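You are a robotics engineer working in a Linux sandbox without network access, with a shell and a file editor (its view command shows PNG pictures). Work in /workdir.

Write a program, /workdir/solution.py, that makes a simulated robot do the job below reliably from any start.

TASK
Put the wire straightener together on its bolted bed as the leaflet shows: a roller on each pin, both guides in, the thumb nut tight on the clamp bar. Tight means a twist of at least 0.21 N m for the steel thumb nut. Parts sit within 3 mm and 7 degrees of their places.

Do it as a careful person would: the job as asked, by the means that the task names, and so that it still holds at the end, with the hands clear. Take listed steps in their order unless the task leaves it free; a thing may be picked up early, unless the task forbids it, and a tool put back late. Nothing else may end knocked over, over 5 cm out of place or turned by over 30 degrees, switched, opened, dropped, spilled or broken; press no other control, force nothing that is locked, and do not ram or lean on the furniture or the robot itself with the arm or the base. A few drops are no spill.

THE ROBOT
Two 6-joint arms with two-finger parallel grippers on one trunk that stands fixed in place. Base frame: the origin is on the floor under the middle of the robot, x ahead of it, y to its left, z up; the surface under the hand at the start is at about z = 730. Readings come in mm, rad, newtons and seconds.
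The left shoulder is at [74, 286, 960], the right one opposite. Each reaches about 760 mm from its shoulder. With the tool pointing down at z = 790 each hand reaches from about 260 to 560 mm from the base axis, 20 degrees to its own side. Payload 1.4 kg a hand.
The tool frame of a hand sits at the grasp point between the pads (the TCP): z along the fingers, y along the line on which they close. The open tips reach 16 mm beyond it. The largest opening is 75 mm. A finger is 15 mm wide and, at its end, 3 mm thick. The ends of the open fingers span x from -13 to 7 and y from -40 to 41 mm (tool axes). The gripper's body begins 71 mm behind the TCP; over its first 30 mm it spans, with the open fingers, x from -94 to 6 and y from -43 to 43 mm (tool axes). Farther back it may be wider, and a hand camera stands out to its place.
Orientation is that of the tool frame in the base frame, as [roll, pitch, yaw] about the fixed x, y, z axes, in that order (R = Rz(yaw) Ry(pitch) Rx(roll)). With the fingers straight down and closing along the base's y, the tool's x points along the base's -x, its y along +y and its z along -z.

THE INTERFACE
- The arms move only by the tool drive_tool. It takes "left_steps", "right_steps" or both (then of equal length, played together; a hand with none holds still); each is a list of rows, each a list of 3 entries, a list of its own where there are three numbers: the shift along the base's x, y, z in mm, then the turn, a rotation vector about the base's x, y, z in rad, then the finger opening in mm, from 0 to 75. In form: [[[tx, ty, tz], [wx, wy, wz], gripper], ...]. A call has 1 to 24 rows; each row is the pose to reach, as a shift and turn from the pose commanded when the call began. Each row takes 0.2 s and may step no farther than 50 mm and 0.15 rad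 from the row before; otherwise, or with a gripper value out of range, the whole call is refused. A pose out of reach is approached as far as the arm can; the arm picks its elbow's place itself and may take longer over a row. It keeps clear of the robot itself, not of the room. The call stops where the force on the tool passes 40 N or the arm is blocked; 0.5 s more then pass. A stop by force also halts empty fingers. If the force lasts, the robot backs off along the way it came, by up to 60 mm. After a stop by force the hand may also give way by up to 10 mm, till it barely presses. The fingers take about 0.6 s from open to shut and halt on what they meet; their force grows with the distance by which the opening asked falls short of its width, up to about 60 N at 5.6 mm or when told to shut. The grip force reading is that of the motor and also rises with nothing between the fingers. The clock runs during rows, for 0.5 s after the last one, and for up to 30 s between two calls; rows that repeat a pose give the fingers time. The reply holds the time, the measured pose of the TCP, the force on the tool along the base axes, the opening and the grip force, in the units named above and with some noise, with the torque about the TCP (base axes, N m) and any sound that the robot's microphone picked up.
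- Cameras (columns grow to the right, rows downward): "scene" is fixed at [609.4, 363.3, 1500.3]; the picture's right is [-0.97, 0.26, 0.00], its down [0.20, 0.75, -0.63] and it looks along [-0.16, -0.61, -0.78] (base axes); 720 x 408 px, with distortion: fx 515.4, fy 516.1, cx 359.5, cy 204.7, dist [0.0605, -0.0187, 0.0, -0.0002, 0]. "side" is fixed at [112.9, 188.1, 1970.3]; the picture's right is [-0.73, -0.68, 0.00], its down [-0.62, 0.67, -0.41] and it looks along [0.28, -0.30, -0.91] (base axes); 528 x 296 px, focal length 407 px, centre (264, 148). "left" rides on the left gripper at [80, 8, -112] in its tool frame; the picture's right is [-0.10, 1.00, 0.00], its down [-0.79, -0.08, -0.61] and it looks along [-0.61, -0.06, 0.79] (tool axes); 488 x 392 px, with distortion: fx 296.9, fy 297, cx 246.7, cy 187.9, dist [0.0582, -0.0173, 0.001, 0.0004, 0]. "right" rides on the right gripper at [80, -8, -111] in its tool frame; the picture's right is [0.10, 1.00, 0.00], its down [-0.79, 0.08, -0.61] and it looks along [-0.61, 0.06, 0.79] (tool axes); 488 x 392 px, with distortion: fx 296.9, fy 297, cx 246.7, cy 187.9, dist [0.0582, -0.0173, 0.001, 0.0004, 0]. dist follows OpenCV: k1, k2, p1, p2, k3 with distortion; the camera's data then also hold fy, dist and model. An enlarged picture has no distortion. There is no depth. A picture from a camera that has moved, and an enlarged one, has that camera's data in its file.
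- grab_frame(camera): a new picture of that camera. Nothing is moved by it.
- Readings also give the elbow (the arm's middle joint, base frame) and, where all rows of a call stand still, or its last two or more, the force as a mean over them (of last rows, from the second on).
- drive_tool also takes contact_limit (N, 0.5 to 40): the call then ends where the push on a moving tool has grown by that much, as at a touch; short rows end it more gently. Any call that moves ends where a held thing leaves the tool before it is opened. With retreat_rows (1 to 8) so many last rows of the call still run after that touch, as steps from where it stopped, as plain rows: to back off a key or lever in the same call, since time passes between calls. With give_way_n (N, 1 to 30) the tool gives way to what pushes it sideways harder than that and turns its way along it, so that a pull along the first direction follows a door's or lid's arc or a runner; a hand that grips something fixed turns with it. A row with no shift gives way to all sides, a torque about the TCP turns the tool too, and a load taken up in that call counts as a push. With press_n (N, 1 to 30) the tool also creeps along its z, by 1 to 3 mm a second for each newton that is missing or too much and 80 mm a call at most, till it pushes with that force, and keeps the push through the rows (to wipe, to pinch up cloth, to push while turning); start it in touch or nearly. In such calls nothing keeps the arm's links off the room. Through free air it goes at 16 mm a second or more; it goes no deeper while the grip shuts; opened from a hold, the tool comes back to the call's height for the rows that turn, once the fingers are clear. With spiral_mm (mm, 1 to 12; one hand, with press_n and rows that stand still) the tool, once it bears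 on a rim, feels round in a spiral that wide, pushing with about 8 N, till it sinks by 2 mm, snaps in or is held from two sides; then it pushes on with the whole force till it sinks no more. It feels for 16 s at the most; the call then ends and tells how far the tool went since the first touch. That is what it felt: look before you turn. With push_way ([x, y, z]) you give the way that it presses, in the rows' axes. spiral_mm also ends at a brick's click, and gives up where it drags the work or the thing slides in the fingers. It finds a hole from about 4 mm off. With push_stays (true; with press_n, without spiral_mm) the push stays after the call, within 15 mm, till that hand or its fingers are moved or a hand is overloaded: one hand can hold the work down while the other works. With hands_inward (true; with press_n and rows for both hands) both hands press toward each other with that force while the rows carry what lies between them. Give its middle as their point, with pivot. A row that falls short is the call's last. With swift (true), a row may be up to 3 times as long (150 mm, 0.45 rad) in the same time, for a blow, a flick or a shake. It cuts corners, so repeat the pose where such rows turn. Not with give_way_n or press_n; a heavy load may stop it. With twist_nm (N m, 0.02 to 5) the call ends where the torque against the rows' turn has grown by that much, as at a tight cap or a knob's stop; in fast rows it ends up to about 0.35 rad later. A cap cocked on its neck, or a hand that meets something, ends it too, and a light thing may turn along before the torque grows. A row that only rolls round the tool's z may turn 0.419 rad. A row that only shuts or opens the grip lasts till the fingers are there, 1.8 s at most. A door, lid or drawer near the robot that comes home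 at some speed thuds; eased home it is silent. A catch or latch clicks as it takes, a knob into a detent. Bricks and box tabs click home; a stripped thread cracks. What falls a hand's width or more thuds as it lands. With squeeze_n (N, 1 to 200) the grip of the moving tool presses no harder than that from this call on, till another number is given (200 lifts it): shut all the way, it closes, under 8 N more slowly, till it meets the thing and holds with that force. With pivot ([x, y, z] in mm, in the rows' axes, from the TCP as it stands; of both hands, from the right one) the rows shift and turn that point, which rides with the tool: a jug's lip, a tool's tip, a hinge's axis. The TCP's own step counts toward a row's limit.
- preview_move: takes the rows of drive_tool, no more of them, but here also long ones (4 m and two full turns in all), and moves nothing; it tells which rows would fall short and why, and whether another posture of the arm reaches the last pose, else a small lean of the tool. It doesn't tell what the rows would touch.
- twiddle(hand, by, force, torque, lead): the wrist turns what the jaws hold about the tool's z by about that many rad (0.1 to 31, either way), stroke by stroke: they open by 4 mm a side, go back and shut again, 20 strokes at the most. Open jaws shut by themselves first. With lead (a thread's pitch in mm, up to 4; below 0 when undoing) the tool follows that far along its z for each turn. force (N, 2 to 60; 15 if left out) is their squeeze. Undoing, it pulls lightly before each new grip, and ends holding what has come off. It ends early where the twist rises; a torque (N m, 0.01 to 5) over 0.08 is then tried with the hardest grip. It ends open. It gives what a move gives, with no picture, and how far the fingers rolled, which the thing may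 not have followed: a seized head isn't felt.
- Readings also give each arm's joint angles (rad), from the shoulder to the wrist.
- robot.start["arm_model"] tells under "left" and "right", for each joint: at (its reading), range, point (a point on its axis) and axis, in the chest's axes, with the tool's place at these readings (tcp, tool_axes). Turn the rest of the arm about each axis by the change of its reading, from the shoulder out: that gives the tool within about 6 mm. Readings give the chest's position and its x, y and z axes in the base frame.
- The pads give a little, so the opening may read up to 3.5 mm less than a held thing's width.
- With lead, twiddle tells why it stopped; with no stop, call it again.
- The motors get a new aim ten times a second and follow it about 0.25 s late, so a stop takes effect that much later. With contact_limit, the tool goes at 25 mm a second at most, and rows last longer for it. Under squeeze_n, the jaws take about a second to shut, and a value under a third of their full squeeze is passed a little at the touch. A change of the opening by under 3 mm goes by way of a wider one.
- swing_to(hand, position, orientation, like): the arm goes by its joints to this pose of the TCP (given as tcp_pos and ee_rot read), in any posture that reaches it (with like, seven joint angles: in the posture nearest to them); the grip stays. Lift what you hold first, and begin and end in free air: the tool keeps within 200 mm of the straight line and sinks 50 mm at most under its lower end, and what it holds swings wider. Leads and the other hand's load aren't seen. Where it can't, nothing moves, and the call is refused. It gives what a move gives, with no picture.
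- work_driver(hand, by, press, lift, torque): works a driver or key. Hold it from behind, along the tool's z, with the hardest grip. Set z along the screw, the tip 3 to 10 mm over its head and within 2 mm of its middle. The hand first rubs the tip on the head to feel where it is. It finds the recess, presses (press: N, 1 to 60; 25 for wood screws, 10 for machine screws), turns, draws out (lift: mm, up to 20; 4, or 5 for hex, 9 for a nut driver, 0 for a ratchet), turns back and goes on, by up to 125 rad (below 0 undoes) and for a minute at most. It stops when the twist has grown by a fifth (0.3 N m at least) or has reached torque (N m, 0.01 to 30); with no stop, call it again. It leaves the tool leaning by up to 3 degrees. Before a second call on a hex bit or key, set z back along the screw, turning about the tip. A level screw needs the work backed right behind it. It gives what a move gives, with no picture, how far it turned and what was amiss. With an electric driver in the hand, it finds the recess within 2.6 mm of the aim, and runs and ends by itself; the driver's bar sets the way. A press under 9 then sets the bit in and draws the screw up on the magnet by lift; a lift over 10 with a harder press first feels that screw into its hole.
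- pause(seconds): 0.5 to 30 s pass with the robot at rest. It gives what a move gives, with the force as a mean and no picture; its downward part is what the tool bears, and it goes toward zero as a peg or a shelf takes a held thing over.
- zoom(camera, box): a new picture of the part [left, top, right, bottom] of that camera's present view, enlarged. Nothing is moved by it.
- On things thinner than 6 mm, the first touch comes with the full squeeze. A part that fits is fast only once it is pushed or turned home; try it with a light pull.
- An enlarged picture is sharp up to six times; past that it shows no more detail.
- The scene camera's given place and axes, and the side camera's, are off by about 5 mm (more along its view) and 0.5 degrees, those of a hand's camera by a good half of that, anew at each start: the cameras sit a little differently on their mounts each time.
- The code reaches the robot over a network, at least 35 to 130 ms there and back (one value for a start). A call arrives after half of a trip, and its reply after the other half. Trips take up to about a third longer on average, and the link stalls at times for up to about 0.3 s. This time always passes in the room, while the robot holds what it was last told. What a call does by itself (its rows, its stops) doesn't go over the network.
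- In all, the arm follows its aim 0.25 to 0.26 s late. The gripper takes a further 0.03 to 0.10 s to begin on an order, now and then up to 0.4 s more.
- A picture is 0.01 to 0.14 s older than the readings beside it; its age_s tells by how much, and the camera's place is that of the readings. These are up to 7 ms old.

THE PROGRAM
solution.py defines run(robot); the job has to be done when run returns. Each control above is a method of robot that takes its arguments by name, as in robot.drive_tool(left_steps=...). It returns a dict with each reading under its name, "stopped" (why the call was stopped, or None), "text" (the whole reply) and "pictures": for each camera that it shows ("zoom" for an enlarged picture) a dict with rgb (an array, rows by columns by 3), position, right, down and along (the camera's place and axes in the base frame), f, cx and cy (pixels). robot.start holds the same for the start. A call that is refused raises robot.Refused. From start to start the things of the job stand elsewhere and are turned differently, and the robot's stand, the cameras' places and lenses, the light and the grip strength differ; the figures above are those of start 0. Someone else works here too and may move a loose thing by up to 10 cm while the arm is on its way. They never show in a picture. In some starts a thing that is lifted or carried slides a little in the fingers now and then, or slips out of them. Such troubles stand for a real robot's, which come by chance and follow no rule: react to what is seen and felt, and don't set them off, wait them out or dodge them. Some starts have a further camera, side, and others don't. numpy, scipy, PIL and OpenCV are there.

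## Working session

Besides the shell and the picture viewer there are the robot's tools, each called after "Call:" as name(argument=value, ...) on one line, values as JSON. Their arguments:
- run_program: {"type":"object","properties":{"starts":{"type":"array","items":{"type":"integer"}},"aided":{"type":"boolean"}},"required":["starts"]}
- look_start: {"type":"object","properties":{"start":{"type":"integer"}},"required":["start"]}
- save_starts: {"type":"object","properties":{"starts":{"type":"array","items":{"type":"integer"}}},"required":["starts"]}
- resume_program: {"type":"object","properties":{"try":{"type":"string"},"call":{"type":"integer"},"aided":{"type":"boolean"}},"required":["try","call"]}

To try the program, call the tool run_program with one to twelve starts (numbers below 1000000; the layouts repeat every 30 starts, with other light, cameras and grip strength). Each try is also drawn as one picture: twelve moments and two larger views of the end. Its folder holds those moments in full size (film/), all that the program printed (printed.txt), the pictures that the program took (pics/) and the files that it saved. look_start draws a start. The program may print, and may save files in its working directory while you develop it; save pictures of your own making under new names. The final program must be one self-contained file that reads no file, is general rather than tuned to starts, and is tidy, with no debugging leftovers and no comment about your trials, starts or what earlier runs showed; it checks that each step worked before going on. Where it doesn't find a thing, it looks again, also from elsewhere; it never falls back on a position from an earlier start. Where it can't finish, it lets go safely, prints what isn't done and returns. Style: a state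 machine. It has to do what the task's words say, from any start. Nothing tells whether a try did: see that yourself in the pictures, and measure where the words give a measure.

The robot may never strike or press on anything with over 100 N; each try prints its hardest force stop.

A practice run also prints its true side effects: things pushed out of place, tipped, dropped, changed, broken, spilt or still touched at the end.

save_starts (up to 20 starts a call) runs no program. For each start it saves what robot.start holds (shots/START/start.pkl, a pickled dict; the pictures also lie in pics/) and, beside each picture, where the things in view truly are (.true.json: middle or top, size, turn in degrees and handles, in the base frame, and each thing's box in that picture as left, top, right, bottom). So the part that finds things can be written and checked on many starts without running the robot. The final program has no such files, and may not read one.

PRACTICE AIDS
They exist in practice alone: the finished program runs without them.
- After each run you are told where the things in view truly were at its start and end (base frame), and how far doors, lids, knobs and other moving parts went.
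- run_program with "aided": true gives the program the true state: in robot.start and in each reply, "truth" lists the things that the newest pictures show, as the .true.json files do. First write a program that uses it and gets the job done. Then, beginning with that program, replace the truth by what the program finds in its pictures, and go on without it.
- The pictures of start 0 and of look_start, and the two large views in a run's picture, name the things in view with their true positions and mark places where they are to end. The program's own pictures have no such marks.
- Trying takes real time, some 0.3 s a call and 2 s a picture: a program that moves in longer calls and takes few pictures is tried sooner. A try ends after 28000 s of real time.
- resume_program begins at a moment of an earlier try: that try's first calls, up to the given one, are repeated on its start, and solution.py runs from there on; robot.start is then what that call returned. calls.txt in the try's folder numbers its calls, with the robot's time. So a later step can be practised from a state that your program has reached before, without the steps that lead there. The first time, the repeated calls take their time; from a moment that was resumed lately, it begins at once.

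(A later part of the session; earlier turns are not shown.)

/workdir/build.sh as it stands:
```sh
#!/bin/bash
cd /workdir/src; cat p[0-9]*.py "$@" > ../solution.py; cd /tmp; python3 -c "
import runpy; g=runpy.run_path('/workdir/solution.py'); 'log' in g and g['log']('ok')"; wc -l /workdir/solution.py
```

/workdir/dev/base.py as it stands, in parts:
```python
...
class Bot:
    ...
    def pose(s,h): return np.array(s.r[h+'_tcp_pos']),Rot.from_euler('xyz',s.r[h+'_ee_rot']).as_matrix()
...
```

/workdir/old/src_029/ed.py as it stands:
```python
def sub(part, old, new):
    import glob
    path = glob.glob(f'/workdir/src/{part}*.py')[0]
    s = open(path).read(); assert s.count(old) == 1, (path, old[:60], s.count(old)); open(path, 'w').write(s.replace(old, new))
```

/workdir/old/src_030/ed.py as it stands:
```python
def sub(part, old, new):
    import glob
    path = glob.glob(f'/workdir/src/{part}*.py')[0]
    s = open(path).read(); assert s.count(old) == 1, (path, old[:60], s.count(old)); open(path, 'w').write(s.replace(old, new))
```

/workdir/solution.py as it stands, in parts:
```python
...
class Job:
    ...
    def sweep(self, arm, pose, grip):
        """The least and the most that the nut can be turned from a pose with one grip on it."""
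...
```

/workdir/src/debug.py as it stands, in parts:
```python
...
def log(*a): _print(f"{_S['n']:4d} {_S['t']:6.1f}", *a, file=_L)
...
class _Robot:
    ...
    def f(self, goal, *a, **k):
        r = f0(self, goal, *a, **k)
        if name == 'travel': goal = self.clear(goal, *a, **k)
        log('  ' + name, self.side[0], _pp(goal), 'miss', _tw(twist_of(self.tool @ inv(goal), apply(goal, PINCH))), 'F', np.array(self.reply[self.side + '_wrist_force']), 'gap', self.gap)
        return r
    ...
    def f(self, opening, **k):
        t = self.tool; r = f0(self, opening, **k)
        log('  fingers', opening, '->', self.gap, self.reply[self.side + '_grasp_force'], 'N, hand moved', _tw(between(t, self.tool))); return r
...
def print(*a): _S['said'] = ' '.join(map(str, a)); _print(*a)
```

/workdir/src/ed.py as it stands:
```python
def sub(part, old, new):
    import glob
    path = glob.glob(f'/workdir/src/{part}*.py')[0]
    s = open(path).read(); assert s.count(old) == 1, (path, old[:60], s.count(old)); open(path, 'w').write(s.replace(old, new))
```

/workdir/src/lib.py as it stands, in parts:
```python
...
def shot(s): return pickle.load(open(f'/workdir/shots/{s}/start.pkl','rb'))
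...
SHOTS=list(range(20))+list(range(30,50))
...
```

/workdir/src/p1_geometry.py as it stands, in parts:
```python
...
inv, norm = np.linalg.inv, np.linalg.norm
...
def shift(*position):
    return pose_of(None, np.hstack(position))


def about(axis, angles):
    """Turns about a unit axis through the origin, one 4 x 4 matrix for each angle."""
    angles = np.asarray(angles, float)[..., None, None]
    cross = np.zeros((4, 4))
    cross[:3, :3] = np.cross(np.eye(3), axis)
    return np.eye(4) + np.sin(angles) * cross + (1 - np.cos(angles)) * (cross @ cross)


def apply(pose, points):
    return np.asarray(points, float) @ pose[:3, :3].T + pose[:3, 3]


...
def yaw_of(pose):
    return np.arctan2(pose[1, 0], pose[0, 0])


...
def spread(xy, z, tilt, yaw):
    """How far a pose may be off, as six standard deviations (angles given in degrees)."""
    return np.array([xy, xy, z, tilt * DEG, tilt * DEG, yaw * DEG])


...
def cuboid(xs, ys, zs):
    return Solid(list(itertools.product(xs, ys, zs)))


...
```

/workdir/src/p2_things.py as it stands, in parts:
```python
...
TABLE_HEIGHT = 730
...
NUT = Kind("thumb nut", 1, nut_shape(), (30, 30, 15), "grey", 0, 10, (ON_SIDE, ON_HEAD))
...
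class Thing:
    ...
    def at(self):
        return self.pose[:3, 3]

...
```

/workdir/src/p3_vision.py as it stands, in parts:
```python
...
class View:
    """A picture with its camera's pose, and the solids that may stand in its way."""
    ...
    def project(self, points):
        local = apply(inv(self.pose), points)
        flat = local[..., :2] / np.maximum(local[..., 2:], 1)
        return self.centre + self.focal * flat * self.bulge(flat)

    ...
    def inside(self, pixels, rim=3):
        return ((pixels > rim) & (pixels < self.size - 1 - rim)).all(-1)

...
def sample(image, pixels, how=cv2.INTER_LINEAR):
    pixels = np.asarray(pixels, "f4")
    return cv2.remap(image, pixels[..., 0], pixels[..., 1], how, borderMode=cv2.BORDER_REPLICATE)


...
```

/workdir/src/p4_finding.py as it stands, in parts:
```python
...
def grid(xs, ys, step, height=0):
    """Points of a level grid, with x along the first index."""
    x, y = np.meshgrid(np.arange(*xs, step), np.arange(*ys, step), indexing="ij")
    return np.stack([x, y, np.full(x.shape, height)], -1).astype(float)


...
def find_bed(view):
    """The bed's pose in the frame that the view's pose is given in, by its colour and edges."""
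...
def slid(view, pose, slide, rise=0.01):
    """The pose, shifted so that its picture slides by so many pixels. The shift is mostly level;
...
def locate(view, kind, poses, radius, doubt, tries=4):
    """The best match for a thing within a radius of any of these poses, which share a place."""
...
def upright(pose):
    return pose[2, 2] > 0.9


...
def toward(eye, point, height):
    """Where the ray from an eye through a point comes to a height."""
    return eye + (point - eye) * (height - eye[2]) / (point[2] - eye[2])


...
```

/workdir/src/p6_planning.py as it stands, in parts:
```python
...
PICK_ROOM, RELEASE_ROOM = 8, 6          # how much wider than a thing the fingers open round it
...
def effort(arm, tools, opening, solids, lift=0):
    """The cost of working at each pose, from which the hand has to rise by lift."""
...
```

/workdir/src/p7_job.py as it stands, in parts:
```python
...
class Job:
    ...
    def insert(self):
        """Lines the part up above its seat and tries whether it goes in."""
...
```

View /tmp/a.png

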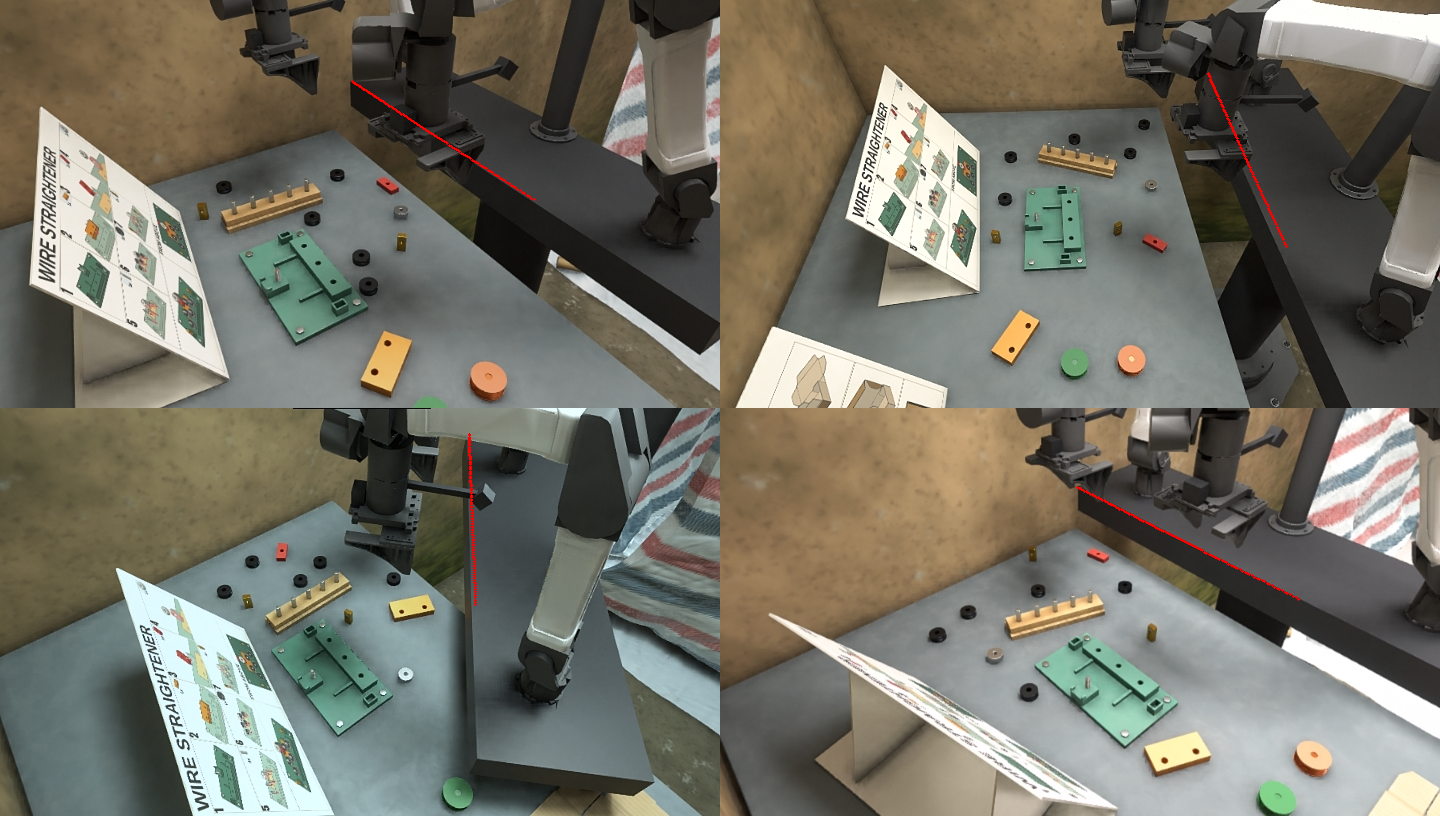

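```bash
cd /workdir; cat > /tmp/e2.py <<'EOF'
import sys; sys.path.insert(0,'/workdir/src')
from ed import sub
sub('p4', '''    starts = [slid(coarse, pose, slide, doubt[2] / radius) for _, pose, slide in matches]
''', '''    starts = [slid(coarse, pose, slide, doubt[2] / radius) for _, pose, slide in matches]
    starts += list(poses) if len(poses) == 1 else []
''')
sub('p4', '''def find_easel(view):''', '''def true_base(view, base):
    """The robot's base frame, shifted so that the front edge of its stand lies where it shows."""
    light = np.log(view.rgb.mean(2) + 6).astype("f4")
    points = grid((STAND_FRONT - 28, STAND_FRONT + 28), (-420, 300), 1, STAND_TOP)[:, ::5]
    pixels = view.project(apply(base, points))
    across = sample(light, pixels) * view.inside(pixels).all(0)
    steps = np.clip(across[:-4] - across[4:], -0.3, 0.3).mean(1)
    return base @ shift(points[steps.argmax() + 2, 0, 0] - STAND_FRONT, 0, 0) if steps.max() > 0.04 else base


def find_easel(view):''')
sub('p2', '''TABLE_HEIGHT = 730
''', '''TABLE_HEIGHT = 730
STAND_FRONT, STAND_TOP = 165, 860       # of the plate that the arms stand on, in the base frame
''')
sub('p6', '''cuboid((-300, 166), (-600, 600), (0, 866))''', '''cuboid((-300, STAND_FRONT + 1), (-600, 600), (0, STAND_TOP + 5))''')
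sub('p7', '''        base = inv(shift(found.pose[:2, 3], TABLE_HEIGHT) @ about(Z, yaw_of(found.pose)))
''', '''        base = true_base(scene, inv(shift(found.pose[:2, 3], TABLE_HEIGHT) @ about(Z, yaw_of(found.pose))))
''')
sub('p6', '''    costs = effort(choice.arm, tools, choice.width + RELEASE_ROOM, solids, seat.depth + 4)
''', '''    costs = effort(choice.arm, tools, choice.width + RELEASE_ROOM, solids, seat.depth + 4)
    if seat.kind is NUT and seat.depth:
        costs[from_above(tools)] = np.inf
''')
sub('p6', '''def blind(arm''', '''def from_above(tools):
    """At which poses the hand's camera looks nearly straight down. The nut's top glares then,
    and the picture does not tell how far off it is."""
    return tools[..., 2, 0] > 0.2


def blind(arm''')
sub('p7', '''        seen = locate(view, kind, poses, radius, spread(4, 2, 0.1 if level else 3, 8), 6)
''', '''        height = 0.05 if kind is NUT and from_above(arm.tool) else 2
        seen = locate(view, kind, poses, radius, spread(4, height, 0.1 if level else 3, 8), 6)
''')
sub('p7', '''        if found.support > 0.42:
            self.hold = found.pose
''', '''        if found.support > 0.42 and not (kind is NUT and upright(arm.tool @ self.hold) and from_above(arm.tool)):
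            self.hold = found.pose
''')
EOF
python3 /tmp/e2.py; cat > dev/stand2.py <<'EOF'
import sys;sys.path.insert(0,'/workdir/src')
from lib import *
for s in SHOTS:
    v=View(shot(s)['pictures']['scene']);f=find_bed(v);v.pose=inv(f.pose)@v.read_pose
    base=inv(shift(f.pose[:2,3],730)@about(Z,yaw_of(f.pose)))
    light = np.log(v.rgb.mean(2) + 6).astype("f4")
    points = grid((STAND_FRONT - 28, STAND_FRONT + 28), (-420, 300), 1, STAND_TOP)[:, ::5]
    pixels = v.project(apply(base, points))
    across = sample(light, pixels) * v.inside(pixels).all(0)
    m = np.clip(across[:-4] - across[4:], -0.3, 0.3).mean(1)
    pk=[(int(points[i+2,0,0]-165),round(float(m[i]),2)) for i in np.argsort(-m*(m==maximum_filter(m,9)))[:2]]
    print(s,f.pose[:2,3].round(),pk,'x',round(f.pose[0,3]-pk[0][0]))
EOF
python3 dev/stand2.py
```

```text
0 [519. -17.] [(-3, 0.1), (-15, 0.02)] x 522
1 [474. -21.] [(3, 0.14), (25, 0.01)] x 471
2 [521. -25.] [(3, 0.14), (22, 0.01)] x 518
3 [521. -14.] [(0, 0.17), (-12, 0.03)] x 521
4 [526. -63.] [(5, 0.18), (18, 0.05)] x 521
5 [562. -19.] [(-8, 0.14), (13, 0.03)] x 570
6 [583. -21.] [(11, 0.16), (-17, 0.02)] x 572
7 [573. -29.] [(5, 0.22), (19, 0.02)] x 568
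8 [519. -64.] [(0, 0.19), (20, 0.03)] x 519
9 [422. 252.] [(3, 0.23), (-24, 0.0)] x 419
10 [462. -16.] [(-7, 0.27), (7, 0.01)] x 469
11 [480. -29.] [(10, 0.19), (25, 0.03)] x 470
12 [532. -16.] [(15, 0.14), (-24, 0.02)] x 517
13 [564. -19.] [(-7, 0.19), (23, 0.01)] x 571
14 [578. -18.] [(4, 0.01), (-25, -0.0)] x 574
15 [557. -17.] [(-14, 0.1), (-25, 0.02)] x 571
16 [565. -79.] [(-2, 0.14), (-14, 0.01)] x 567
17 [526. -86.] [(9, 0.22), (-19, 0.02)] x 517
18 [570. -32.] [(2, 0.14), (-22, 0.01)] x 568
19 [482. -30.] [(12, 0.19), (-7, 0.02)] x 470
30 [518. -17.] [(-3, 0.12), (13, 0.04)] x 521
31 [459. -36.] [(-18, 0.01), (4, 0.01)] x 477
32 [512. -19.] [(-7, 0.18), (-19, 0.02)] x 519
33 [513. -23.] [(-6, 0.16), (-26, -0.01)] x 519
34 [522. -64.] [(5, 0.29), (-7, 0.0)] x 517
35 [565. -17.] [(-3, 0.14), (-25, 0.02)] x 568
36 [569. -32.] [(1, 0.2), (14, 0.02)] x 568
37 [573. -14.] [(2, 0.23), (17, 0.01)] x 571
38 [532. -74.] [(13, 0.18), (1, 0.01)] x 519
39 [416. 256.] [(2, 0.08), (-15, 0.01)] x 414
40 [475. -23.] [(6, 0.3), (-26, -0.02)] x 469
41 [470. -22.] [(1, 0.24), (-26, 0.02)] x 469
42 [527. -14.] [(9, 0.22), (-24, 0.02)] x 518
43 [565. -17.] [(-7, 0.1), (17, 0.01)] x 572
44 [568. -29.] [(0, 0.07), (-9, 0.0)] x 568
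45 [566. -25.] [(-1, 0.22), (19, 0.05)] x 567
46 [575. -58.] [(1, 0.1), (25, 0.01)] x 574
47 [518. -69.] [(-2, 0.18), (20, 0.02)] x 520
48 [571. -24.] [(-1, 0.19), (-14, 0.01)] x 572
49 [475. -27.] [(-26, 0.02), (-5, 0.01)] x 501
```

```bash
cd /workdir; cat > /tmp/e3.py <<'EOF'
import sys; sys.path.insert(0,'/workdir/src')
from ed import sub
sub('p7', '''        height = 0.05 if kind is NUT and from_above(arm.tool) else 2
        seen = locate(view, kind, poses, radius, spread(4, height, 0.1 if level else 3, 8), 6)
''', '''        seen = locate(view, kind, poses, radius, spread(4, 2, 0.1 if level else 3, 8), 6)
        if not lying and glaring(kind, arm.tool):
            seen.pose[:3, 3] = toward(view.eye, seen.at, max(thing.at[2], kind.size[2] / 2))
''')
sub('p7', '''        if found.support > 0.42 and not (kind is NUT and upright(arm.tool @ self.hold) and from_above(arm.tool)):
''', '''        if found.support > 0.42 and not (upright(arm.tool @ self.hold) and glaring(kind, arm.tool)):
''')
sub('p6', '''    if seat.kind is NUT and seat.depth:
        costs[from_above(tools)] = np.inf
''', '''    if seat.depth:
        costs[glaring(seat.kind, tools)] = np.inf
''')
sub('p6', '''def from_above(tools):
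    """At which poses the hand's camera looks nearly straight down. The nut's top glares then,
    and the picture does not tell how far off it is."""
    return tools[..., 2, 0] > 0.2
''', '''def glaring(kind, tools):
    """At which poses the hand's camera looks nearly straight down on the nut. Its top glares
    then, and the picture does not tell how far off it is."""
    return (tools[..., 2, 0] > 0.2) & (kind is NUT)
''')
EOF
python3 /tmp/e3.py; ./build.sh debug.py; export OMP_NUM_THREADS=1 OPENBLAS_NUM_THREADS=1; (python3 dev/plan.py 0,1,2,3,4,5,6,7,8,9 all > /tmp/p1.txt 2>&1 &); python3 dev/plan.py 10,11,12,13,14,15,16,17,18,19 all > /tmp/p2.txt 2>&1; sleep 20; cat /tmp/p1.txt /tmp/p2.txt; awk '$1>=118 && $1<=135' runs/031_start8/log.txt | grep -v "glide" | cut -c1-180;  awk '$1>=36 && $1<=58' runs/031_start13/log.txt | grep -v "glide" | cut -c1-180
```

```text
2618 /workdir/solution.py
0 blo:r25>25/4 bar:r30>30/2 nut:r30>30/1 pin:r25>25/1 pin:r15>15/0 pin:r15>15/0 pin:r10>10/0 pin:r20>20/0 rol:r25>25/1 rol:r15>15/0 rol:r15>15/0 rol:r10>10/0 rol:r25>25/1 gui:r0>0/2 gui:l30>30/2 sweep r 30 110
1 blo:l20>20/3 bar:r30>30/2 nut:r20>20/0 pin:r15>15/0 pin:r15>15/0 pin:r10>10/0 pin:r10>10/0 pin:r10>10/0 rol:r15>15/0 rol:r10>10/0 rol:r20>20/0 rol:r5>5/0 rol:r-10>-10/4 gui:r10>10/0 gui:r20>20/1 sweep r 10 230
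2 blo:r25>25/4 bar:r40>40/5 nut:r25>25/1 pin:r20>20/0 pin:r15>15/0 pin:r15>15/0 pin:r10>10/0 pin:r20>20/0 rol:r20>20/0 rol:r15>15/0 rol:r15>15/0 rol:r10>10/0 rol:r20>20/1 gui:r10>10/0 gui:r35>35/3 sweep r 30 110
3 blo:l30>30/5 bar:l35>35/5 nut:l30>30/1 pin:r20>20/0 pin:r15>15/0 pin:r15>15/0 pin:r10>10/0 pin:r20>20/0 rol:r20>20/0 rol:r15>15/0 rol:r15>15/0 rol:r10>10/0 rol:r20>20/1 gui:r10>10/1 gui:r35>35/2 sweep r 30 110
4 blo:l45>45/6 bar:r25>25/2 nut:r25>25/0 pin:r20>20/0 pin:r15>15/0 pin:r10>10/0 pin:r10>10/0 pin:r15>15/0 rol:r20>20/0 rol:r15>15/0 rol:r15>15/0 rol:r10>10/0 rol:r40>40/3 gui:r10>10/1 gui:l15>15/0 sweep r 30 130
5 blo:l50>50/9 bar:r53>53/7 nut:r35>35/2 pin:r30>30/1 pin:r25>25/0 pin:r20>20/0 pin:r15>15/0 pin:r30>30/1 rol:r30>30/1 rol:r25>25/1 rol:r20>20/1 rol:r30>30/1 rol:r35>35/3 gui:r0>0/2 gui:l30>30/3 sweep r 40 90
6 [blo l w44 50>50 69,266->-170,180 /18 1s] blo:r50>50/8 bar:r40>40/4 nut:r35>35/2 pin:r30>30/1 pin:r25>25/1 pin:r25>25/0 pin:r20>20/0 pin:r30>30/1 rol:r30>30/1 rol:r25>25/1 rol:r25>25/1 rol:r35>35/2 rol:r45>45/4 gui:r20>20/0 [gui l w16 56>56 121,42->-140,0 /14 1s] gui:l25>25/1 sweep r 53 110
7 [blo l w44 35>35 85,175->-170,180 /12 1s] blo:r50>50/8 bar:r40>40/3 nut:r35>35/2 pin:r30>30/1 pin:r25>25/1 pin:r25>25/0 pin:r20>20/0 pin:r30>30/1 rol:r30>30/1 rol:r25>25/1 rol:r25>25/1 rol:r20>20/0 rol:r30>30/1 gui:r20>20/1 gui:r45>45/3 sweep r 45 100
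8 [blo l w44 10>10 -16,226->-170,180 /5 2s] blo:r20>20/3 bar:r35>35/5 nut:r25>25/0 pin:r20>20/0 pin:r15>15/0 pin:r10>10/0 pin:r10>10/0 pin:r15>15/0 rol:r20>20/0 rol:r15>15/0 rol:r15>15/0 rol:r10>10/0 rol:r15>15/1 gui:r10>10/0 gui:l20>20/0 sweep r 30 130
9 blo:l15>15/6 bar:l50>50/7 nut:l10>10/0 pin:l10>10/0 pin:l10>10/0 pin:l10>10/0 pin:l15>15/0 pin:l15>15/0 rol:l10>10/0 rol:l20>20/0 rol:l20>20/1 rol:r45>45/3 rol:l50>50/8 gui:l10>10/1 gui:l35>35/3 sweep l 0 240
10 [blo l w44 5>5 16,176->-140,60 /5 3s] blo:r10>10/3 bar:r-25>-25/9 nut:r20>20/0 pin:r15>15/0 pin:r10>10/0 pin:r10>10/0 pin:r10>10/0 pin:r15>15/0 rol:r15>15/0 rol:r10>10/0 rol:r25>25/1 rol:r25>25/0 rol:r15>15/1 gui:r10>10/0 gui:r45>45/5 sweep r 15 150
11 blo:l20>20/3 bar:r35>35/7 nut:r20>20/0 pin:r15>15/0 pin:r15>15/0 pin:r10>10/0 pin:r10>10/0 pin:r15>15/0 rol:r15>15/0 rol:r10>10/0 rol:r15>15/0 rol:r10>10/0 rol:r25>25/1 gui:r10>10/0 gui:r25>25/2 sweep r 20 160
12 blo:l35>35/6 [bar r w22 -20>-20 -151,-385->-200,-60 /8 3s] bar:r30>30/2 nut:r30>30/1 pin:r25>25/1 pin:r20>20/0 pin:r15>15/0 pin:r10>10/0 pin:r25>25/0 rol:r25>25/1 rol:r20>20/0 rol:r15>15/0 rol:r10>10/0 rol:r30>30/1 gui:r10>10/1 gui:l30>30/3 sweep r 35 110
13 blo:r40>40/9 bar:r40>40/3 nut:r35>35/2 pin:r30>30/1 pin:r25>25/0 pin:r20>20/0 pin:r20>20/0 pin:r30>30/1 rol:r30>30/1 rol:r25>25/1 rol:r25>25/1 rol:r15>15/0 rol:r30>30/1 gui:r15>15/1 gui:r45>45/12 sweep r 40 90
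14 blo:r45>45/13 bar:r40>40/3 nut:r35>35/2 pin:r30>30/1 pin:r25>25/1 pin:r25>25/0 pin:r20>20/0 pin:r30>30/1 rol:r30>30/1 rol:r25>25/1 rol:r25>25/1 rol:r20>20/0 rol:r30>30/1 gui:r56>56/9 [gui r w16 56>56 -26,-414->-170,30 /13 1s] gui:l20>20/1 sweep r 53 110
15 [blo l w44 20>20 7,226->-170,60 /9 2s] blo:r45>45/7 bar:r35>35/4 nut:r35>35/1 pin:r30>30/1 pin:r25>25/0 pin:r20>20/0 pin:r15>15/0 pin:r25>25/1 rol:r30>30/1 rol:r25>25/0 rol:r20>20/1 rol:r15>15/0 rol:r50>50/6 gui:r25>25/1 gui:l20>20/1 sweep r 40 90
16 [blo l w44 15>15 -40,191->-170,180 /8 2s] blo:r40>40/6 bar:r35>35/3 nut:r30>30/1 pin:r25>25/1 pin:r20>20/0 pin:r20>20/0 pin:r15>15/0 pin:r25>25/0 rol:r25>25/1 rol:r20>20/0 rol:r20>20/0 rol:r15>15/0 rol:r30>30/1 gui:r15>15/0 gui:l56>56/10 sweep r 40 105
17 blo:r20>20/4 bar:r20>20/2 nut:r20>20/1 pin:r15>15/0 pin:r15>15/0 pin:r10>10/0 pin:r10>10/0 pin:r15>15/0 rol:r15>15/0 rol:r10>10/0 rol:r25>25/1 rol:r35>35/1 rol:r15>15/2 gui:r10>10/0 gui:r25>25/1 sweep r 25 130
18 [blo l w44 10>10 -130,112->-170,150 /9 2s] blo:r45>45/7 [bar r w50 40>40 -109,-395->-140,90 /9 1s] bar:r40>40/3 nut:r35>35/2 pin:r30>30/1 pin:r25>25/0 pin:r20>20/0 pin:r20>20/0 pin:r30>30/1 rol:r30>30/1 rol:r25>25/1 rol:r20>20/1 rol:r40>40/2 rol:r50>50/4 gui:r20>20/2 gui:l35>35/2 sweep r 40 90
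19 [blo l w44 5>5 -184,161->-140,150 /6 2s] blo:r15>15/3 bar:r25>25/3 [nut r w29 -25>-25 -292,-233->-170,30 /7 4s] nut:r20>20/0 pin:r15>15/0 pin:r10>10/0 pin:r10>10/0 pin:r10>10/0 pin:r15>15/0 rol:r15>15/0 rol:r15>15/0 rol:r20>20/0 rol:r10>10/0 rol:r-25>-25/6 gui:r5>5/0 gui:r25>25/1 sweep r 20 150
 118  203.0   travel r (33.0 -4.4 91.2 yaw -90 lean 19.9) miss [-2.3 -0.6 -0.4 | -0.3 0.4 -0.0] F [-1.5 -0.8 -0.8] gap 28.7
 119  203.0   camera pic 120 wide False sup 0.65 shown 0.36 [-1.6 -1.3 0.1 | 0.0 0.1 -0.2] sd [0.7 0.4 0.5 | 0.2 0.2 0.1]
 119  203.0 INSERT cpu 21
 120  203.0   HOLD nut pic 121 sups 0.71/24 0.71/25 0.30/-8 0.33/1 change [0.8 0.0 0.0 | -0.1 0.8 0.3] now (28.5 -5.1 76.6 yaw 100 lean 1.3) truth [31.1 -9.8 77. ] yaw -126 tilt 1
 122  204.9   camera pic 123 wide False sup 0.68 shown 0.42 [-4.3 -0.1 -1.4 | 0.0 0.1 0.2] sd [0.6 0.3 0.4 | 0.1 0.2 0.1]
 126  210.1   camera pic 127 wide False sup 0.70 shown 0.41 [1.6 -0.1 0.3 | -0.1 -0.0 -0.0] sd [0.6 0.3 0.4 | 0.1 0.2 0.1]
 126  210.1   DEPTH nut try 0 aim [0. 0.] seen 0.2 [ 4.  -0.2] kin 0.5 truth [44.2 -4.9 60. ] yaw -125 tilt 1
 127  211.9 INSERT cpu 21
 128  211.9   HOLD nut pic 129 sups 0.72/25 0.72/25 0.27/-4 0.71/23 change [0.0 -0.0 -0.0 | 0.0 -0.2 -0.1] now (36.3 -1.6 78.3 yaw 100 lean 0.6) truth [38.2 -7.9 79. ] yaw -125 til
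 128  211.9   TOUCH [ 4.  -0.2 -0.2] -> [ 4.  -0.2 -0.2] farness 0.0
 130  213.3   camera pic 131 wide False sup 0.66 shown 0.41 [-1.4 -2.1 -1.3 | 0.0 0.0 -0.1] sd [0.6 0.4 0.5 | 0.1 0.2 0.1]
 130  213.3   SETBACK Setback in INSERT: the thumb nut's place is out of this hand's reach truth [34.1 -8.8 70. ] yaw -125 tilt 0
 130  213.3 RECOVER cpu 21
 131  214.9   PLAN thumb nut right cost 1.9 width 30 pick (-121.7 -282.4 20.2 yaw 169 lean 20.3) place (-200.6 88.8 21.4 yaw -120 lean 20.4) STOPOVER
 131  214.9 CARRY cpu 26
 132  222.7   travel r (-200.6 88.8 91.4 yaw -120 lean 20.4) miss [-2.4 -0.9 0.0 | 0.2 -0.1 0.0] F [ 2.5  2.3 -2.1] gap 28.7
 132  222.7 SET_DOWN cpu 26
 133  222.7   HOLD nut pic 134 sups 0.71/24 0.70/22 0.69/22 0.70/22 change [-0.1 0.1 0.2 | -0.0 -0.2 0.1] now (-203.0 89.5 77.1 yaw 70 lean 0.2) truth [-199.7   79.6   73. ] yaw -1
  36   74.6   locate slide block pic 37 score 0.69 [-0.8 1.2 -0.7 | -0.0 0.0 -0.1] (-64.7 199.9 7.4 yaw -128 lean 0.0)
  36   74.6    truth [-57.1 197.8   8. ] yaw -128 tilt 0
  36   74.6 GRASP cpu 17
  38   76.6   locate slide block pic 39 score 0.67 [0.9 -0.7 -0.4 | -0.0 0.0 -0.1] (-63.9 199.2 7.0 yaw -128 lean 0.1)
  42   81.7   fingers 0 -> 44.3 53.8 N, hand moved [0.5 -0.3 -0.1 | -0.3 -0.4 0.1]
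  43   83.9 CARRY cpu 17
  44   86.9   travel l (-2.4 8.2 95.5 yaw -90 lean 25.8) miss [-8.5 4.0 -8.5 | 2.3 2.0 -0.1] F [-0.1  1.4 -4. ] gap 44.3
  45   86.9   camera pic 46 wide False sup 0.70 shown 0.46 [-2.8 2.9 -0.5 | 0.1 0.3 0.2] sd [1.0 0.7 0.3 | 0.2 0.3 0.1]
  45   86.9 INSERT cpu 17
  46   86.9   HOLD block pic 47 sups 0.72/56 0.72/56 0.73/56 0.72/56 change [0.3 0.1 -1.1 | -0.7 1.3 -0.5] now (-13.9 10.6 70.4 yaw -90 lean 3.5) truth [-7.3  8.8 70. ] yaw -90 til
  48   89.0   camera pic 49 wide False sup 0.54 shown 0.43 [-6.1 1.9 -1.8 | 1.8 0.1 0.1] sd [0.8 0.5 0.2 | 0.2 0.3 0.1]
  48   89.0   camera pic 49 wide True sup 0.54 shown 0.43 [-6.4 1.8 -1.9 | 1.9 -0.1 0.1] sd [0.9 0.5 0.2 | 0.2 0.3 0.1]
  48   89.0   SETBACK Setback in INSERT: the slide block's place is out of this hand's reach truth [ 1.7  0.8 41. ] yaw -90 tilt 2
  48   89.0 RECOVER cpu 18
  49   91.7   PLAN slide block left cost 13.6 width 45 pick (-61.3 202.6 23.4 yaw -129 lean 24.6) place (-203.0 176.9 24.4 yaw 45 lean 24.6) STOPOVER
  49   91.7 CARRY cpu 19
  52  104.2   travel l (-203.0 176.9 94.4 yaw 45 lean 24.6) miss [-8.3 -9.6 -8.7 | -3.8 2.9 0.1] F [-0.7  0.6 -3.9] gap 44.3
  52  104.2 SET_DOWN cpu 19
  53  104.2   HOLD block pic 54 sups 0.68/54 0.68/53 0.67/53 0.68/52 change [-0.0 -0.0 -0.0 | 0.2 0.1 0.1] now (-209.7 170.6 69.5 yaw 45 lean 4.7) truth [-200.2  172.9   68. ] yaw 
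  56  109.7   fingers 57.3 -> 57.2 0.0 N, hand moved [3.0 -2.4 0.4 | -0.7 -1.0 -0.0]
  58  112.7 CHOOSE cpu 19
  58  112.7   PLAN slide block left cost 9.1 width 44 pick (-204.8 175.2 26.1 yaw -135 lean 50.0) place (2.9 6.8 44.1 yaw 90 lean 50.0) seat
  58  112.7 APPROACH cpu 19
```

```bash
cd /workdir; cat > /tmp/e4.py <<'EOF'
import sys; sys.path.insert(0,'/workdir/src')
from ed import sub
sub('p7', '''            self.plan.goal = self.plan.goal @ about(Z, self.sweep(arm, self.plan.goal, self.plan.grip)[1])
''', '''            self.plan.goal = self.plan.goal @ about(Z, self.sweep(arm, self.plan.goal, self.plan.grip, 3)[1])
''')
sub('p7', '''    def sweep(self, arm, pose, grip):
        """The least and the most that the nut can be turned from a pose with one grip on it."""''',
'''    def sweep(self, arm, pose, grip, limit=7):
        """The least and the most that the nut can be turned from a pose with one grip on it,
        within a limit to the effort."""''')
sub('p7', '''np.flatnonzero(cost > 7), len(turns)], cost.argmin()
        if cost[best] > 7:''', '''np.flatnonzero(cost > limit), len(turns)], cost.argmin()
        if cost[best] > limit:''')
EOF
python3 /tmp/e4.py; ./build.sh debug.py; cp -r src old/src_032; awk 'length>105 {c++} END {print c}' solution.py; cat src/p[0-9]*.py | awk '{print length}' | sort -n | tail -5
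```

```text
2619 /workdir/solution.py
58
109
109
110
111
112
```

Call:
run_program(starts=[49,30,32,34,41,42], aided=true)

```text
start 49: the program ran to its end; ended at 1709 s after 645 calls; force stops 0; side effects: none; picture: runs/032_start49/film.png
truly, at the start (base frame, mm): slide block middle [294.0, 131.0, 738.0], turned 104.0 degrees; axle pin middle [288.0, -179.0, 763.0], turned -97.0 degrees; grooved roller middle [311.0, -358.0, 737.0], turned -59.0 degrees; axle pin middle [326.0, -184.0, 763.0], turned -97.0 degrees; grooved roller middle [585.0, -166.0, 737.0], turned -39.0 degrees; axle pin middle [364.0, -189.0, 763.0], turned -97.0 degrees; grooved roller middle [467.0, -320.0, 737.0], turned 75.0 degrees; axle pin middle [401.0, -194.0, 763.0], turned -97.0 degrees; grooved roller middle [219.0, -337.0, 737.0], turned 23.0 degrees; axle pin middle [439.0, -199.0, 763.0], turned -97.0 degrees; grooved roller middle [558.0, -316.0, 737.0], turned 116.0 degrees; wire guide middle [315.0, -127.0, 748.0], turned 126.0 degrees; wire guide middle [423.0, 121.0, 748.0], turned -55.0 degrees; clamp bar middle [299.0, 9.0, 736.0], turned -50.0 degrees; steel thumb nut middle [187.0, -264.0, 737.0], turned 109.0 degrees; pin rack middle [364.0, -189.0, 743.0], turned -97.0 degrees
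truly, at the end (base frame, mm): slide block middle [473.0, -21.0, 748.0], turned -90.0 degrees; axle pin middle [288.0, -179.0, 763.0], turned -97.0 degrees; grooved roller middle [311.0, -358.0, 737.0], turned -59.0 degrees; axle pin middle [326.0, -184.0, 763.0], turned -97.0 degrees; grooved roller middle [585.0, -166.0, 737.0], turned -39.0 degrees; axle pin middle [364.0, -189.0, 763.0], turned -97.0 degrees; grooved roller middle [467.0, -320.0, 737.0], turned 75.0 degrees; axle pin middle [401.0, -194.0, 763.0], turned -97.0 degrees; grooved roller middle [219.0, -337.0, 737.0], turned 23.0 degrees; axle pin middle [439.0, -199.0, 763.0], turned -97.0 degrees; grooved roller middle [558.0, -316.0, 737.0], turned 116.0 degrees; wire guide middle [315.0, -127.0, 748.0], turned 126.0 degrees; wire guide middle [423.0, 121.0, 748.0], turned -55.0 degrees; clamp bar middle [508.0, -20.0, 762.0], turned 90.0 degrees; steel thumb nut middle [508.0, -20.0, 775.0], turned -110.0 degrees; brown reel box inner wall middle [218.0, 530.0, 731.0], turned to -0.0 degrees (shut 90.0, open 0.0)
truly, parts that move: brown reel box inner wall turns from 90 (shut) to 0 (open) degrees: -0 at the start, -0 to -0 on the way, -0 at the end; brown reel box wall top turns from 90 (shut) to 0 (open) degrees: -0 at the start, -0 to -0 on the way, -0 at the end; brown reel box front wall turns from 90 (shut) to 0 (open) degrees: -0 at the start, -0 to -0 on the way, -0 at the end; brown reel box right front ear turns from 90 (shut) to 0 (open) degrees: -0 at the start, -0 to -0 on the way, -0 at the end; brown reel box right side turns from 90 (shut) to 0 (open) degrees: 0 at the start, 0 to 0 on the way, 0 at the end; brown reel box right lid wing turns from 90 (shut) to 0 (open) degrees: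 0 at the start, 0 to 0 on the way, 0 at the end; brown reel box right back ear turns from 90 (shut) to 0 (open) degrees: 0 at the start, 0 to 0 on the way, 0 at the end; brown reel box lid turns from 90 (shut) to 0 (open) degrees: -0 at the start, -0 to -0 on the way, -0 at the end
Setback in SEARCH: no thumb nut is to be seen
Setback in CHOOSE: no pin can be brought to its place
Setback in CONFIRM: the left arm falls short
Setback in CHOOSE: no pin can be brought to its place
time cap
Not done: a pin is not in its place.
Not done: a pin is not in its place.
Not done: a pin is not in its place.
Not done: a pin is not in its place.
Not done: a pin is not in its place.
Not done: a roller is not in its place.
Not done: a roller is not in its place.
Not done: a roller is not in its place.
Not done: a roller is not in its place.
Not done: a roller is not in its place.
Not done: a guide is not in its place.
Not done: a guide is not in its place.

start 30: the program ran to its end; ended at 941 s after 593 calls; force stops 0; side effects: none; picture: runs/032_start30/film.png
truly, at the start (base frame, mm): slide block middle [392.0, -102.0, 738.0], turned -67.0 degrees; axle pin middle [362.0, -192.0, 763.0], turned -91.0 degrees; grooved roller middle [326.0, 96.0, 737.0], turned -173.0 degrees; axle pin middle [400.0, -193.0, 763.0], turned -91.0 degrees; grooved roller middle [299.0, -147.0, 737.0], turned 178.0 degrees; axle pin middle [438.0, -193.0, 763.0], turned -91.0 degrees; grooved roller middle [429.0, -295.0, 737.0], turned 151.0 degrees; axle pin middle [476.0, -194.0, 763.0], turned -91.0 degrees; grooved roller middle [316.0, -381.0, 737.0], turned -77.0 degrees; axle pin middle [514.0, -195.0, 763.0], turned -91.0 degrees; grooved roller middle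 [450.0, -358.0, 737.0], turned -98.0 degrees; wire guide middle [249.0, -284.0, 748.0], turned 70.0 degrees; wire guide middle [595.0, 54.0, 748.0], turned -50.0 degrees; clamp bar middle [593.0, -180.0, 736.0], turned -46.0 degrees; steel thumb nut middle [603.0, -267.0, 737.0], turned 159.0 degrees; pin rack middle [438.0, -193.0, 743.0], turned -91.0 degrees
truly, at the end (base frame, mm): slide block middle [523.0, -20.0, 748.0], turned -90.0 degrees; axle pin middle [483.0, 32.0, 761.0], turned -70.0 degrees; grooved roller middle [483.0, -21.0, 763.0], turned 170.0 degrees; axle pin middle [484.0, -72.0, 761.0], turned -83.0 degrees; grooved roller middle [484.0, -72.0, 763.0], turned 134.0 degrees; axle pin middle [483.0, -20.0, 761.0], turned -67.0 degrees; grooved roller middle [514.0, -46.0, 763.0], turned 172.0 degrees; axle pin middle [514.0, -46.0, 761.0], turned -70.0 degrees; grooved roller middle [483.0, 32.0, 763.0], turned 32.0 degrees; axle pin middle [514.0, 6.0, 761.0], turned -70.0 degrees; grooved roller middle [514.0, 6.0, 763.0], turned -58.0 degrees; wire guide middle [499.0, -119.0, 758.0], turned 90.0 degrees; wire guide middle [498.0, 79.0, 758.0], turned -90.0 degrees; clamp bar middle [559.0, -20.0, 762.0], turned -90.0 degrees; steel thumb nut middle [558.0, -20.0, 775.0], turned -176.0 degrees; brown reel box right front ear middle [325.0, 413.0, 731.0], turned to -0.0 degrees (shut 90.0, open 0.0)
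truly, parts that move: brown reel box right front ear turns from 90 (shut) to 0 (open) degrees: -0 at the start, -0 to -0 on the way, -0 at the end; brown reel box front wall turns from 90 (shut) to 0 (open) degrees: -0 at the start, -0 to -0 on the way, -0 at the end

start 32: the program ran to its end; ended at 305 s after 152 calls; force stops 0; side effects: none; picture: runs/032_start32/film.png
truly, at the start (base frame, mm): slide block middle [325.0, -9.0, 738.0], turned -78.0 degrees; axle pin middle [388.0, -186.0, 763.0], turned -90.0 degrees; grooved roller middle [307.0, -199.0, 737.0], turned 133.0 degrees; axle pin middle [426.0, -186.0, 763.0], turned -90.0 degrees; grooved roller middle [398.0, -336.0, 737.0], turned -20.0 degrees; axle pin middle [464.0, -186.0, 763.0], turned -90.0 degrees; grooved roller middle [441.0, -255.0, 737.0], turned -21.0 degrees; axle pin middle [502.0, -186.0, 763.0], turned -90.0 degrees; grooved roller middle [347.0, -273.0, 737.0], turned -13.0 degrees; axle pin middle [540.0, -186.0, 763.0], turned -90.0 degrees; grooved roller middle [557.0, -298.0, 737.0], turned -91.0 degrees; wire guide middle [277.0, -263.0, 748.0], turned -95.0 degrees; wire guide middle [462.0, -331.0, 748.0], turned -43.0 degrees; clamp bar middle [466.0, -390.0, 736.0], turned 137.0 degrees; steel thumb nut middle [394.0, -84.0, 737.0], turned 53.0 degrees; pin rack middle [464.0, -186.0, 743.0], turned -90.0 degrees
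truly, at the end (base frame, mm): slide block middle [339.0, -6.0, 752.0], turned -78.0 degrees; axle pin middle [388.0, -186.0, 763.0], turned -90.0 degrees; grooved roller middle [307.0, -199.0, 737.0], turned 133.0 degrees; axle pin middle [426.0, -186.0, 763.0], turned -90.0 degrees; grooved roller middle [398.0, -336.0, 737.0], turned -20.0 degrees; axle pin middle [464.0, -186.0, 763.0], turned -90.0 degrees; grooved roller middle [441.0, -255.0, 737.0], turned -21.0 degrees; axle pin middle [502.0, -186.0, 763.0], turned -90.0 degrees; grooved roller middle [347.0, -273.0, 737.0], turned -13.0 degrees; axle pin middle [540.0, -186.0, 763.0], turned -90.0 degrees; grooved roller middle [557.0, -298.0, 737.0], turned -91.0 degrees; wire guide middle [277.0, -263.0, 748.0], turned -95.0 degrees; wire guide middle [462.0, -331.0, 748.0], turned -43.0 degrees; clamp bar middle [466.0, -390.0, 736.0], turned 137.0 degrees; steel thumb nut middle [394.0, -84.0, 737.0], turned 53.0 degrees; brown reel box inner wall middle [268.0, 530.0, 731.0], turned to -0.0 degrees (shut 90.0, open 0.0)
truly, parts that move: brown reel box inner wall turns from 90 (shut) to 0 (open) degrees: -0 at the start, -0 to -0 on the way, -0 at the end
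Setback in CARRY: stopped in row 9 (right hand): the held thing left the tool; the commanded pose is now the measured one
Setback in SEARCH: no slide block is to be seen
Setback in APPROACH: the slide block is not where it was
Setback in SEARCH: no slide block is to be seen
Not done: a slide block is not in its place.
Not done: a clamp bar is not in its place.
Not done: a thumb nut is not in its place.
Not done: a pin is not in its place.
Not done: a pin is not in its place.
Not done: a pin is not in its place.
Not done: a pin is not in its place.
Not done: a pin is not in its place.
Not done: a roller is not in its place.
Not done: a roller is not in its place.
Not done: a roller is not in its place.
Not done: a roller is not in its place.
Not done: a roller is not in its place.
Not done: a guide is not in its place.
Not done: a guide is not in its place.
Not done: the thumb nut is not tight.

start 34: the program ran to its end; ended at 1066 s after 649 calls; force stops 0; side effects: none; picture: runs/032_start34/film.png
truly, at the start (base frame, mm): slide block middle [407.0, 108.0, 738.0], turned 15.0 degrees; axle pin middle [403.0, -234.0, 763.0], turned -90.0 degrees; grooved roller middle [342.0, -182.0, 737.0], turned 84.0 degrees; axle pin middle [441.0, -234.0, 763.0], turned -90.0 degrees; grooved roller middle [361.0, -322.0, 737.0], turned -6.0 degrees; axle pin middle [479.0, -234.0, 763.0], turned -90.0 degrees; grooved roller middle [320.0, -460.0, 737.0], turned 103.0 degrees; axle pin middle [517.0, -234.0, 763.0], turned -90.0 degrees; grooved roller middle [505.0, -435.0, 737.0], turned 124.0 degrees; axle pin middle [555.0, -235.0, 763.0], turned -90.0 degrees; grooved roller middle [542.0, -324.0, 737.0], turned -121.0 degrees; wire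 guide middle [531.0, 133.0, 748.0], turned -103.0 degrees; wire guide middle [368.0, -380.0, 748.0], turned 149.0 degrees; clamp bar middle [344.0, -33.0, 736.0], turned -95.0 degrees; steel thumb nut middle [621.0, -323.0, 737.0], turned 172.0 degrees; pin rack middle [479.0, -234.0, 743.0], turned -90.0 degrees
truly, at the end (base frame, mm): slide block middle [523.0, -71.0, 748.0], turned -90.0 degrees; axle pin middle [484.0, -18.0, 761.0], turned -69.0 degrees; grooved roller middle [514.0, -97.0, 763.0], turned 104.0 degrees; axle pin middle [484.0, -122.0, 761.0], turned -71.0 degrees; grooved roller middle [483.0, -70.0, 763.0], turned 34.0 degrees; axle pin middle [484.0, -70.0, 761.0], turned -70.0 degrees; grooved roller middle [484.0, -122.0, 763.0], turned -145.0 degrees; axle pin middle [514.0, -97.0, 761.0], turned -68.0 degrees; grooved roller middle [484.0, -18.0, 763.0], turned -137.0 degrees; axle pin middle [514.0, -45.0, 761.0], turned -61.0 degrees; grooved roller middle [514.0, -45.0, 763.0], turned -121.0 degrees; wire guide middle [498.0, 29.0, 758.0], turned -89.0 degrees; wire guide middle [499.0, -169.0, 758.0], turned -90.0 degrees; clamp bar middle [559.0, -71.0, 762.0], turned -89.0 degrees; steel thumb nut middle [558.0, -70.0, 775.0], turned -113.0 degrees; brown reel box inner wall middle [268.0, 480.0, 731.0], turned to -0.0 degrees (shut 90.0, open 0.0)
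truly, parts that move: brown reel box inner wall turns from 90 (shut) to 0 (open) degrees: -0 at the start, -0 to -0 on the way, -0 at the end; brown reel box right front ear turns from 90 (shut) to 0 (open) degrees: -0 at the start, -0 to -0 on the way, -0 at the end
Setback in APPROACH: the roller is not where it was

start 41: the program ran to its end; ended at 219 s after 120 calls; force stops 0; side effects: none; picture: runs/032_start41/film.png
truly, at the start (base frame, mm): slide block middle [339.0, 132.0, 738.0], turned -46.0 degrees; axle pin middle [330.0, -245.0, 763.0], turned -71.0 degrees; grooved roller middle [588.0, -102.0, 737.0], turned 91.0 degrees; axle pin middle [366.0, -233.0, 763.0], turned -71.0 degrees; grooved roller middle [549.0, -225.0, 737.0], turned 159.0 degrees; axle pin middle [402.0, -221.0, 763.0], turned -71.0 degrees; grooved roller middle [460.0, -382.0, 737.0], turned 148.0 degrees; axle pin middle [438.0, -209.0, 763.0], turned -71.0 degrees; grooved roller middle [497.0, -324.0, 737.0], turned 174.0 degrees; axle pin middle [474.0, -196.0, 763.0], turned -71.0 degrees; grooved roller middle [331.0, 1.0, 737.0], turned 174.0 degrees; wire guide middle [300.0, -335.0, 748.0], turned -165.0 degrees; wire guide middle [401.0, -340.0, 748.0], turned 78.0 degrees; clamp bar middle [320.0, -421.0, 736.0], turned -12.0 degrees; steel thumb nut middle [354.0, -359.0, 737.0], turned 18.0 degrees; pin rack middle [402.0, -221.0, 743.0], turned -71.0 degrees
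truly, at the end (base frame, mm): slide block middle [472.0, -21.0, 748.0], turned -90.0 degrees; axle pin middle [330.0, -245.0, 763.0], turned -71.0 degrees; grooved roller middle [588.0, -102.0, 737.0], turned 91.0 degrees; axle pin middle [366.0, -233.0, 763.0], turned -71.0 degrees; grooved roller middle [549.0, -225.0, 737.0], turned 159.0 degrees; axle pin middle [402.0, -221.0, 763.0], turned -71.0 degrees; grooved roller middle [460.0, -382.0, 737.0], turned 148.0 degrees; axle pin middle [438.0, -209.0, 763.0], turned -71.0 degrees; grooved roller middle [497.0, -324.0, 737.0], turned 174.0 degrees; axle pin middle [474.0, -196.0, 763.0], turned -71.0 degrees; grooved roller middle [331.0, 1.0, 737.0], turned 174.0 degrees; wire guide middle [299.0, -335.0, 748.0], turned -164.0 degrees; wire guide middle [401.0, -340.0, 748.0], turned 78.0 degrees; clamp bar middle [320.0, -421.0, 736.0], turned -12.0 degrees; steel thumb nut middle [354.0, -359.0, 737.0], turned 18.0 degrees; pin rack middle [402.0, -221.0, 743.0], turned -71.0 degrees
truly, parts that move: brown reel box inner wall turns from 90 (shut) to 0 (open) degrees: -0 at the start, -0 to -0 on the way, -0 at the end
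Setback in GRASP: the hand does not get down to the clamp bar
Setback in CONFIRM: the right arm falls short
Setback in RECOVER: the right arm falls short
Setback in RECOVER: the right arm falls short
Setback in RECOVER: the right arm falls short
Setback in RECOVER: the right arm falls short
Setback in RECOVER: the right arm falls short
Setback in RECOVER: the right arm falls short
Not done: a clamp bar is not in its place.
Not done: a thumb nut is not in its place.
Not done: a pin is not in its place.
Not done: a pin is not in its place.
Not done: a pin is not in its place.
Not done: a pin is not in its place.
Not done: a pin is not in its place.
Not done: a roller is not in its place.
Not done: a roller is not in its place.
Not done: a roller is not in its place.
Not done: a roller is not in its place.
Not done: a roller is not in its place.
Not done: a guide is not in its place.
Not done: a guide is not in its place.
Not done: the thumb nut is not tight.
Setback in FINISH: the right arm falls short

start 42: the program ran to its end; ended at 1098 s after 708 calls; force stops 0; side effects: none; picture: runs/032_start42/film.png
truly, at the start (base frame, mm): slide block middle [375.0, 178.0, 738.0], turned 58.0 degrees; axle pin middle [396.0, -214.0, 763.0], turned -78.0 degrees; grooved roller middle [493.0, -343.0, 737.0], turned -82.0 degrees; axle pin middle [433.0, -206.0, 763.0], turned -78.0 degrees; grooved roller middle [426.0, -308.0, 737.0], turned -90.0 degrees; axle pin middle [470.0, -198.0, 763.0], turned -78.0 degrees; grooved roller middle [373.0, 35.0, 737.0], turned 16.0 degrees; axle pin middle [507.0, -190.0, 763.0], turned -78.0 degrees; grooved roller middle [306.0, -336.0, 737.0], turned -134.0 degrees; axle pin middle [544.0,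 -182.0, 763.0], turned -78.0 degrees; grooved roller middle [618.0, -132.0, 737.0], turned -92.0 degrees; wire guide middle [400.0, -55.0, 748.0], turned 37.0 degrees; wire guide middle [258.0, 64.0, 748.0], turned -44.0 degrees; clamp bar middle [378.0, -401.0, 736.0], turned 133.0 degrees; steel thumb nut middle [598.0, -320.0, 737.0], turned 83.0 degrees; copper reel middle [390.0, 295.0, 740.0], turned -90.0 degrees
truly, at the end (base frame, mm): slide block middle [522.0, -21.0, 748.0], turned -90.0 degrees; axle pin middle [483.0, -72.0, 761.0], turned -69.0 degrees; grooved roller middle [484.0, -20.0, 763.0], turned -33.0 degrees; axle pin middle [483.0, -20.0, 761.0], turned -57.0 degrees; grooved roller middle [513.0, -47.0, 763.0], turned -61.0 degrees; axle pin middle [513.0, -47.0, 761.0], turned -49.0 degrees; grooved roller middle [513.0, 6.0, 763.0], turned -3.0 degrees; axle pin middle [513.0, 5.0, 761.0], turned -48.0 degrees; grooved roller middle [484.0, -72.0, 763.0], turned -46.0 degrees; axle pin middle [484.0, 32.0, 761.0], turned -60.0 degrees; grooved roller middle [483.0, 32.0, 763.0], turned -80.0 degrees; wire guide middle [499.0, -119.0, 758.0], turned 90.0 degrees; wire guide middle [498.0, 79.0, 758.0], turned -90.0 degrees; clamp bar middle [558.0, -20.0, 762.0], turned 90.0 degrees; steel thumb nut middle [558.0, -20.0, 775.0], turned 114.0 degrees; brown reel box inner wall middle [268.0, 530.0, 731.0], turned to -0.0 degrees (shut 90.0, open 0.0)
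truly, parts that move: brown reel box inner wall turns from 90 (shut) to 0 (open) degrees: -0 at the start, -0 to -0 on the way, -0 at the end
Setback in CARRY: the roller slipped out
Setback in CARRY: stopped in row 13 (right hand): the held thing left the tool; the commanded pose is now the measured one
```

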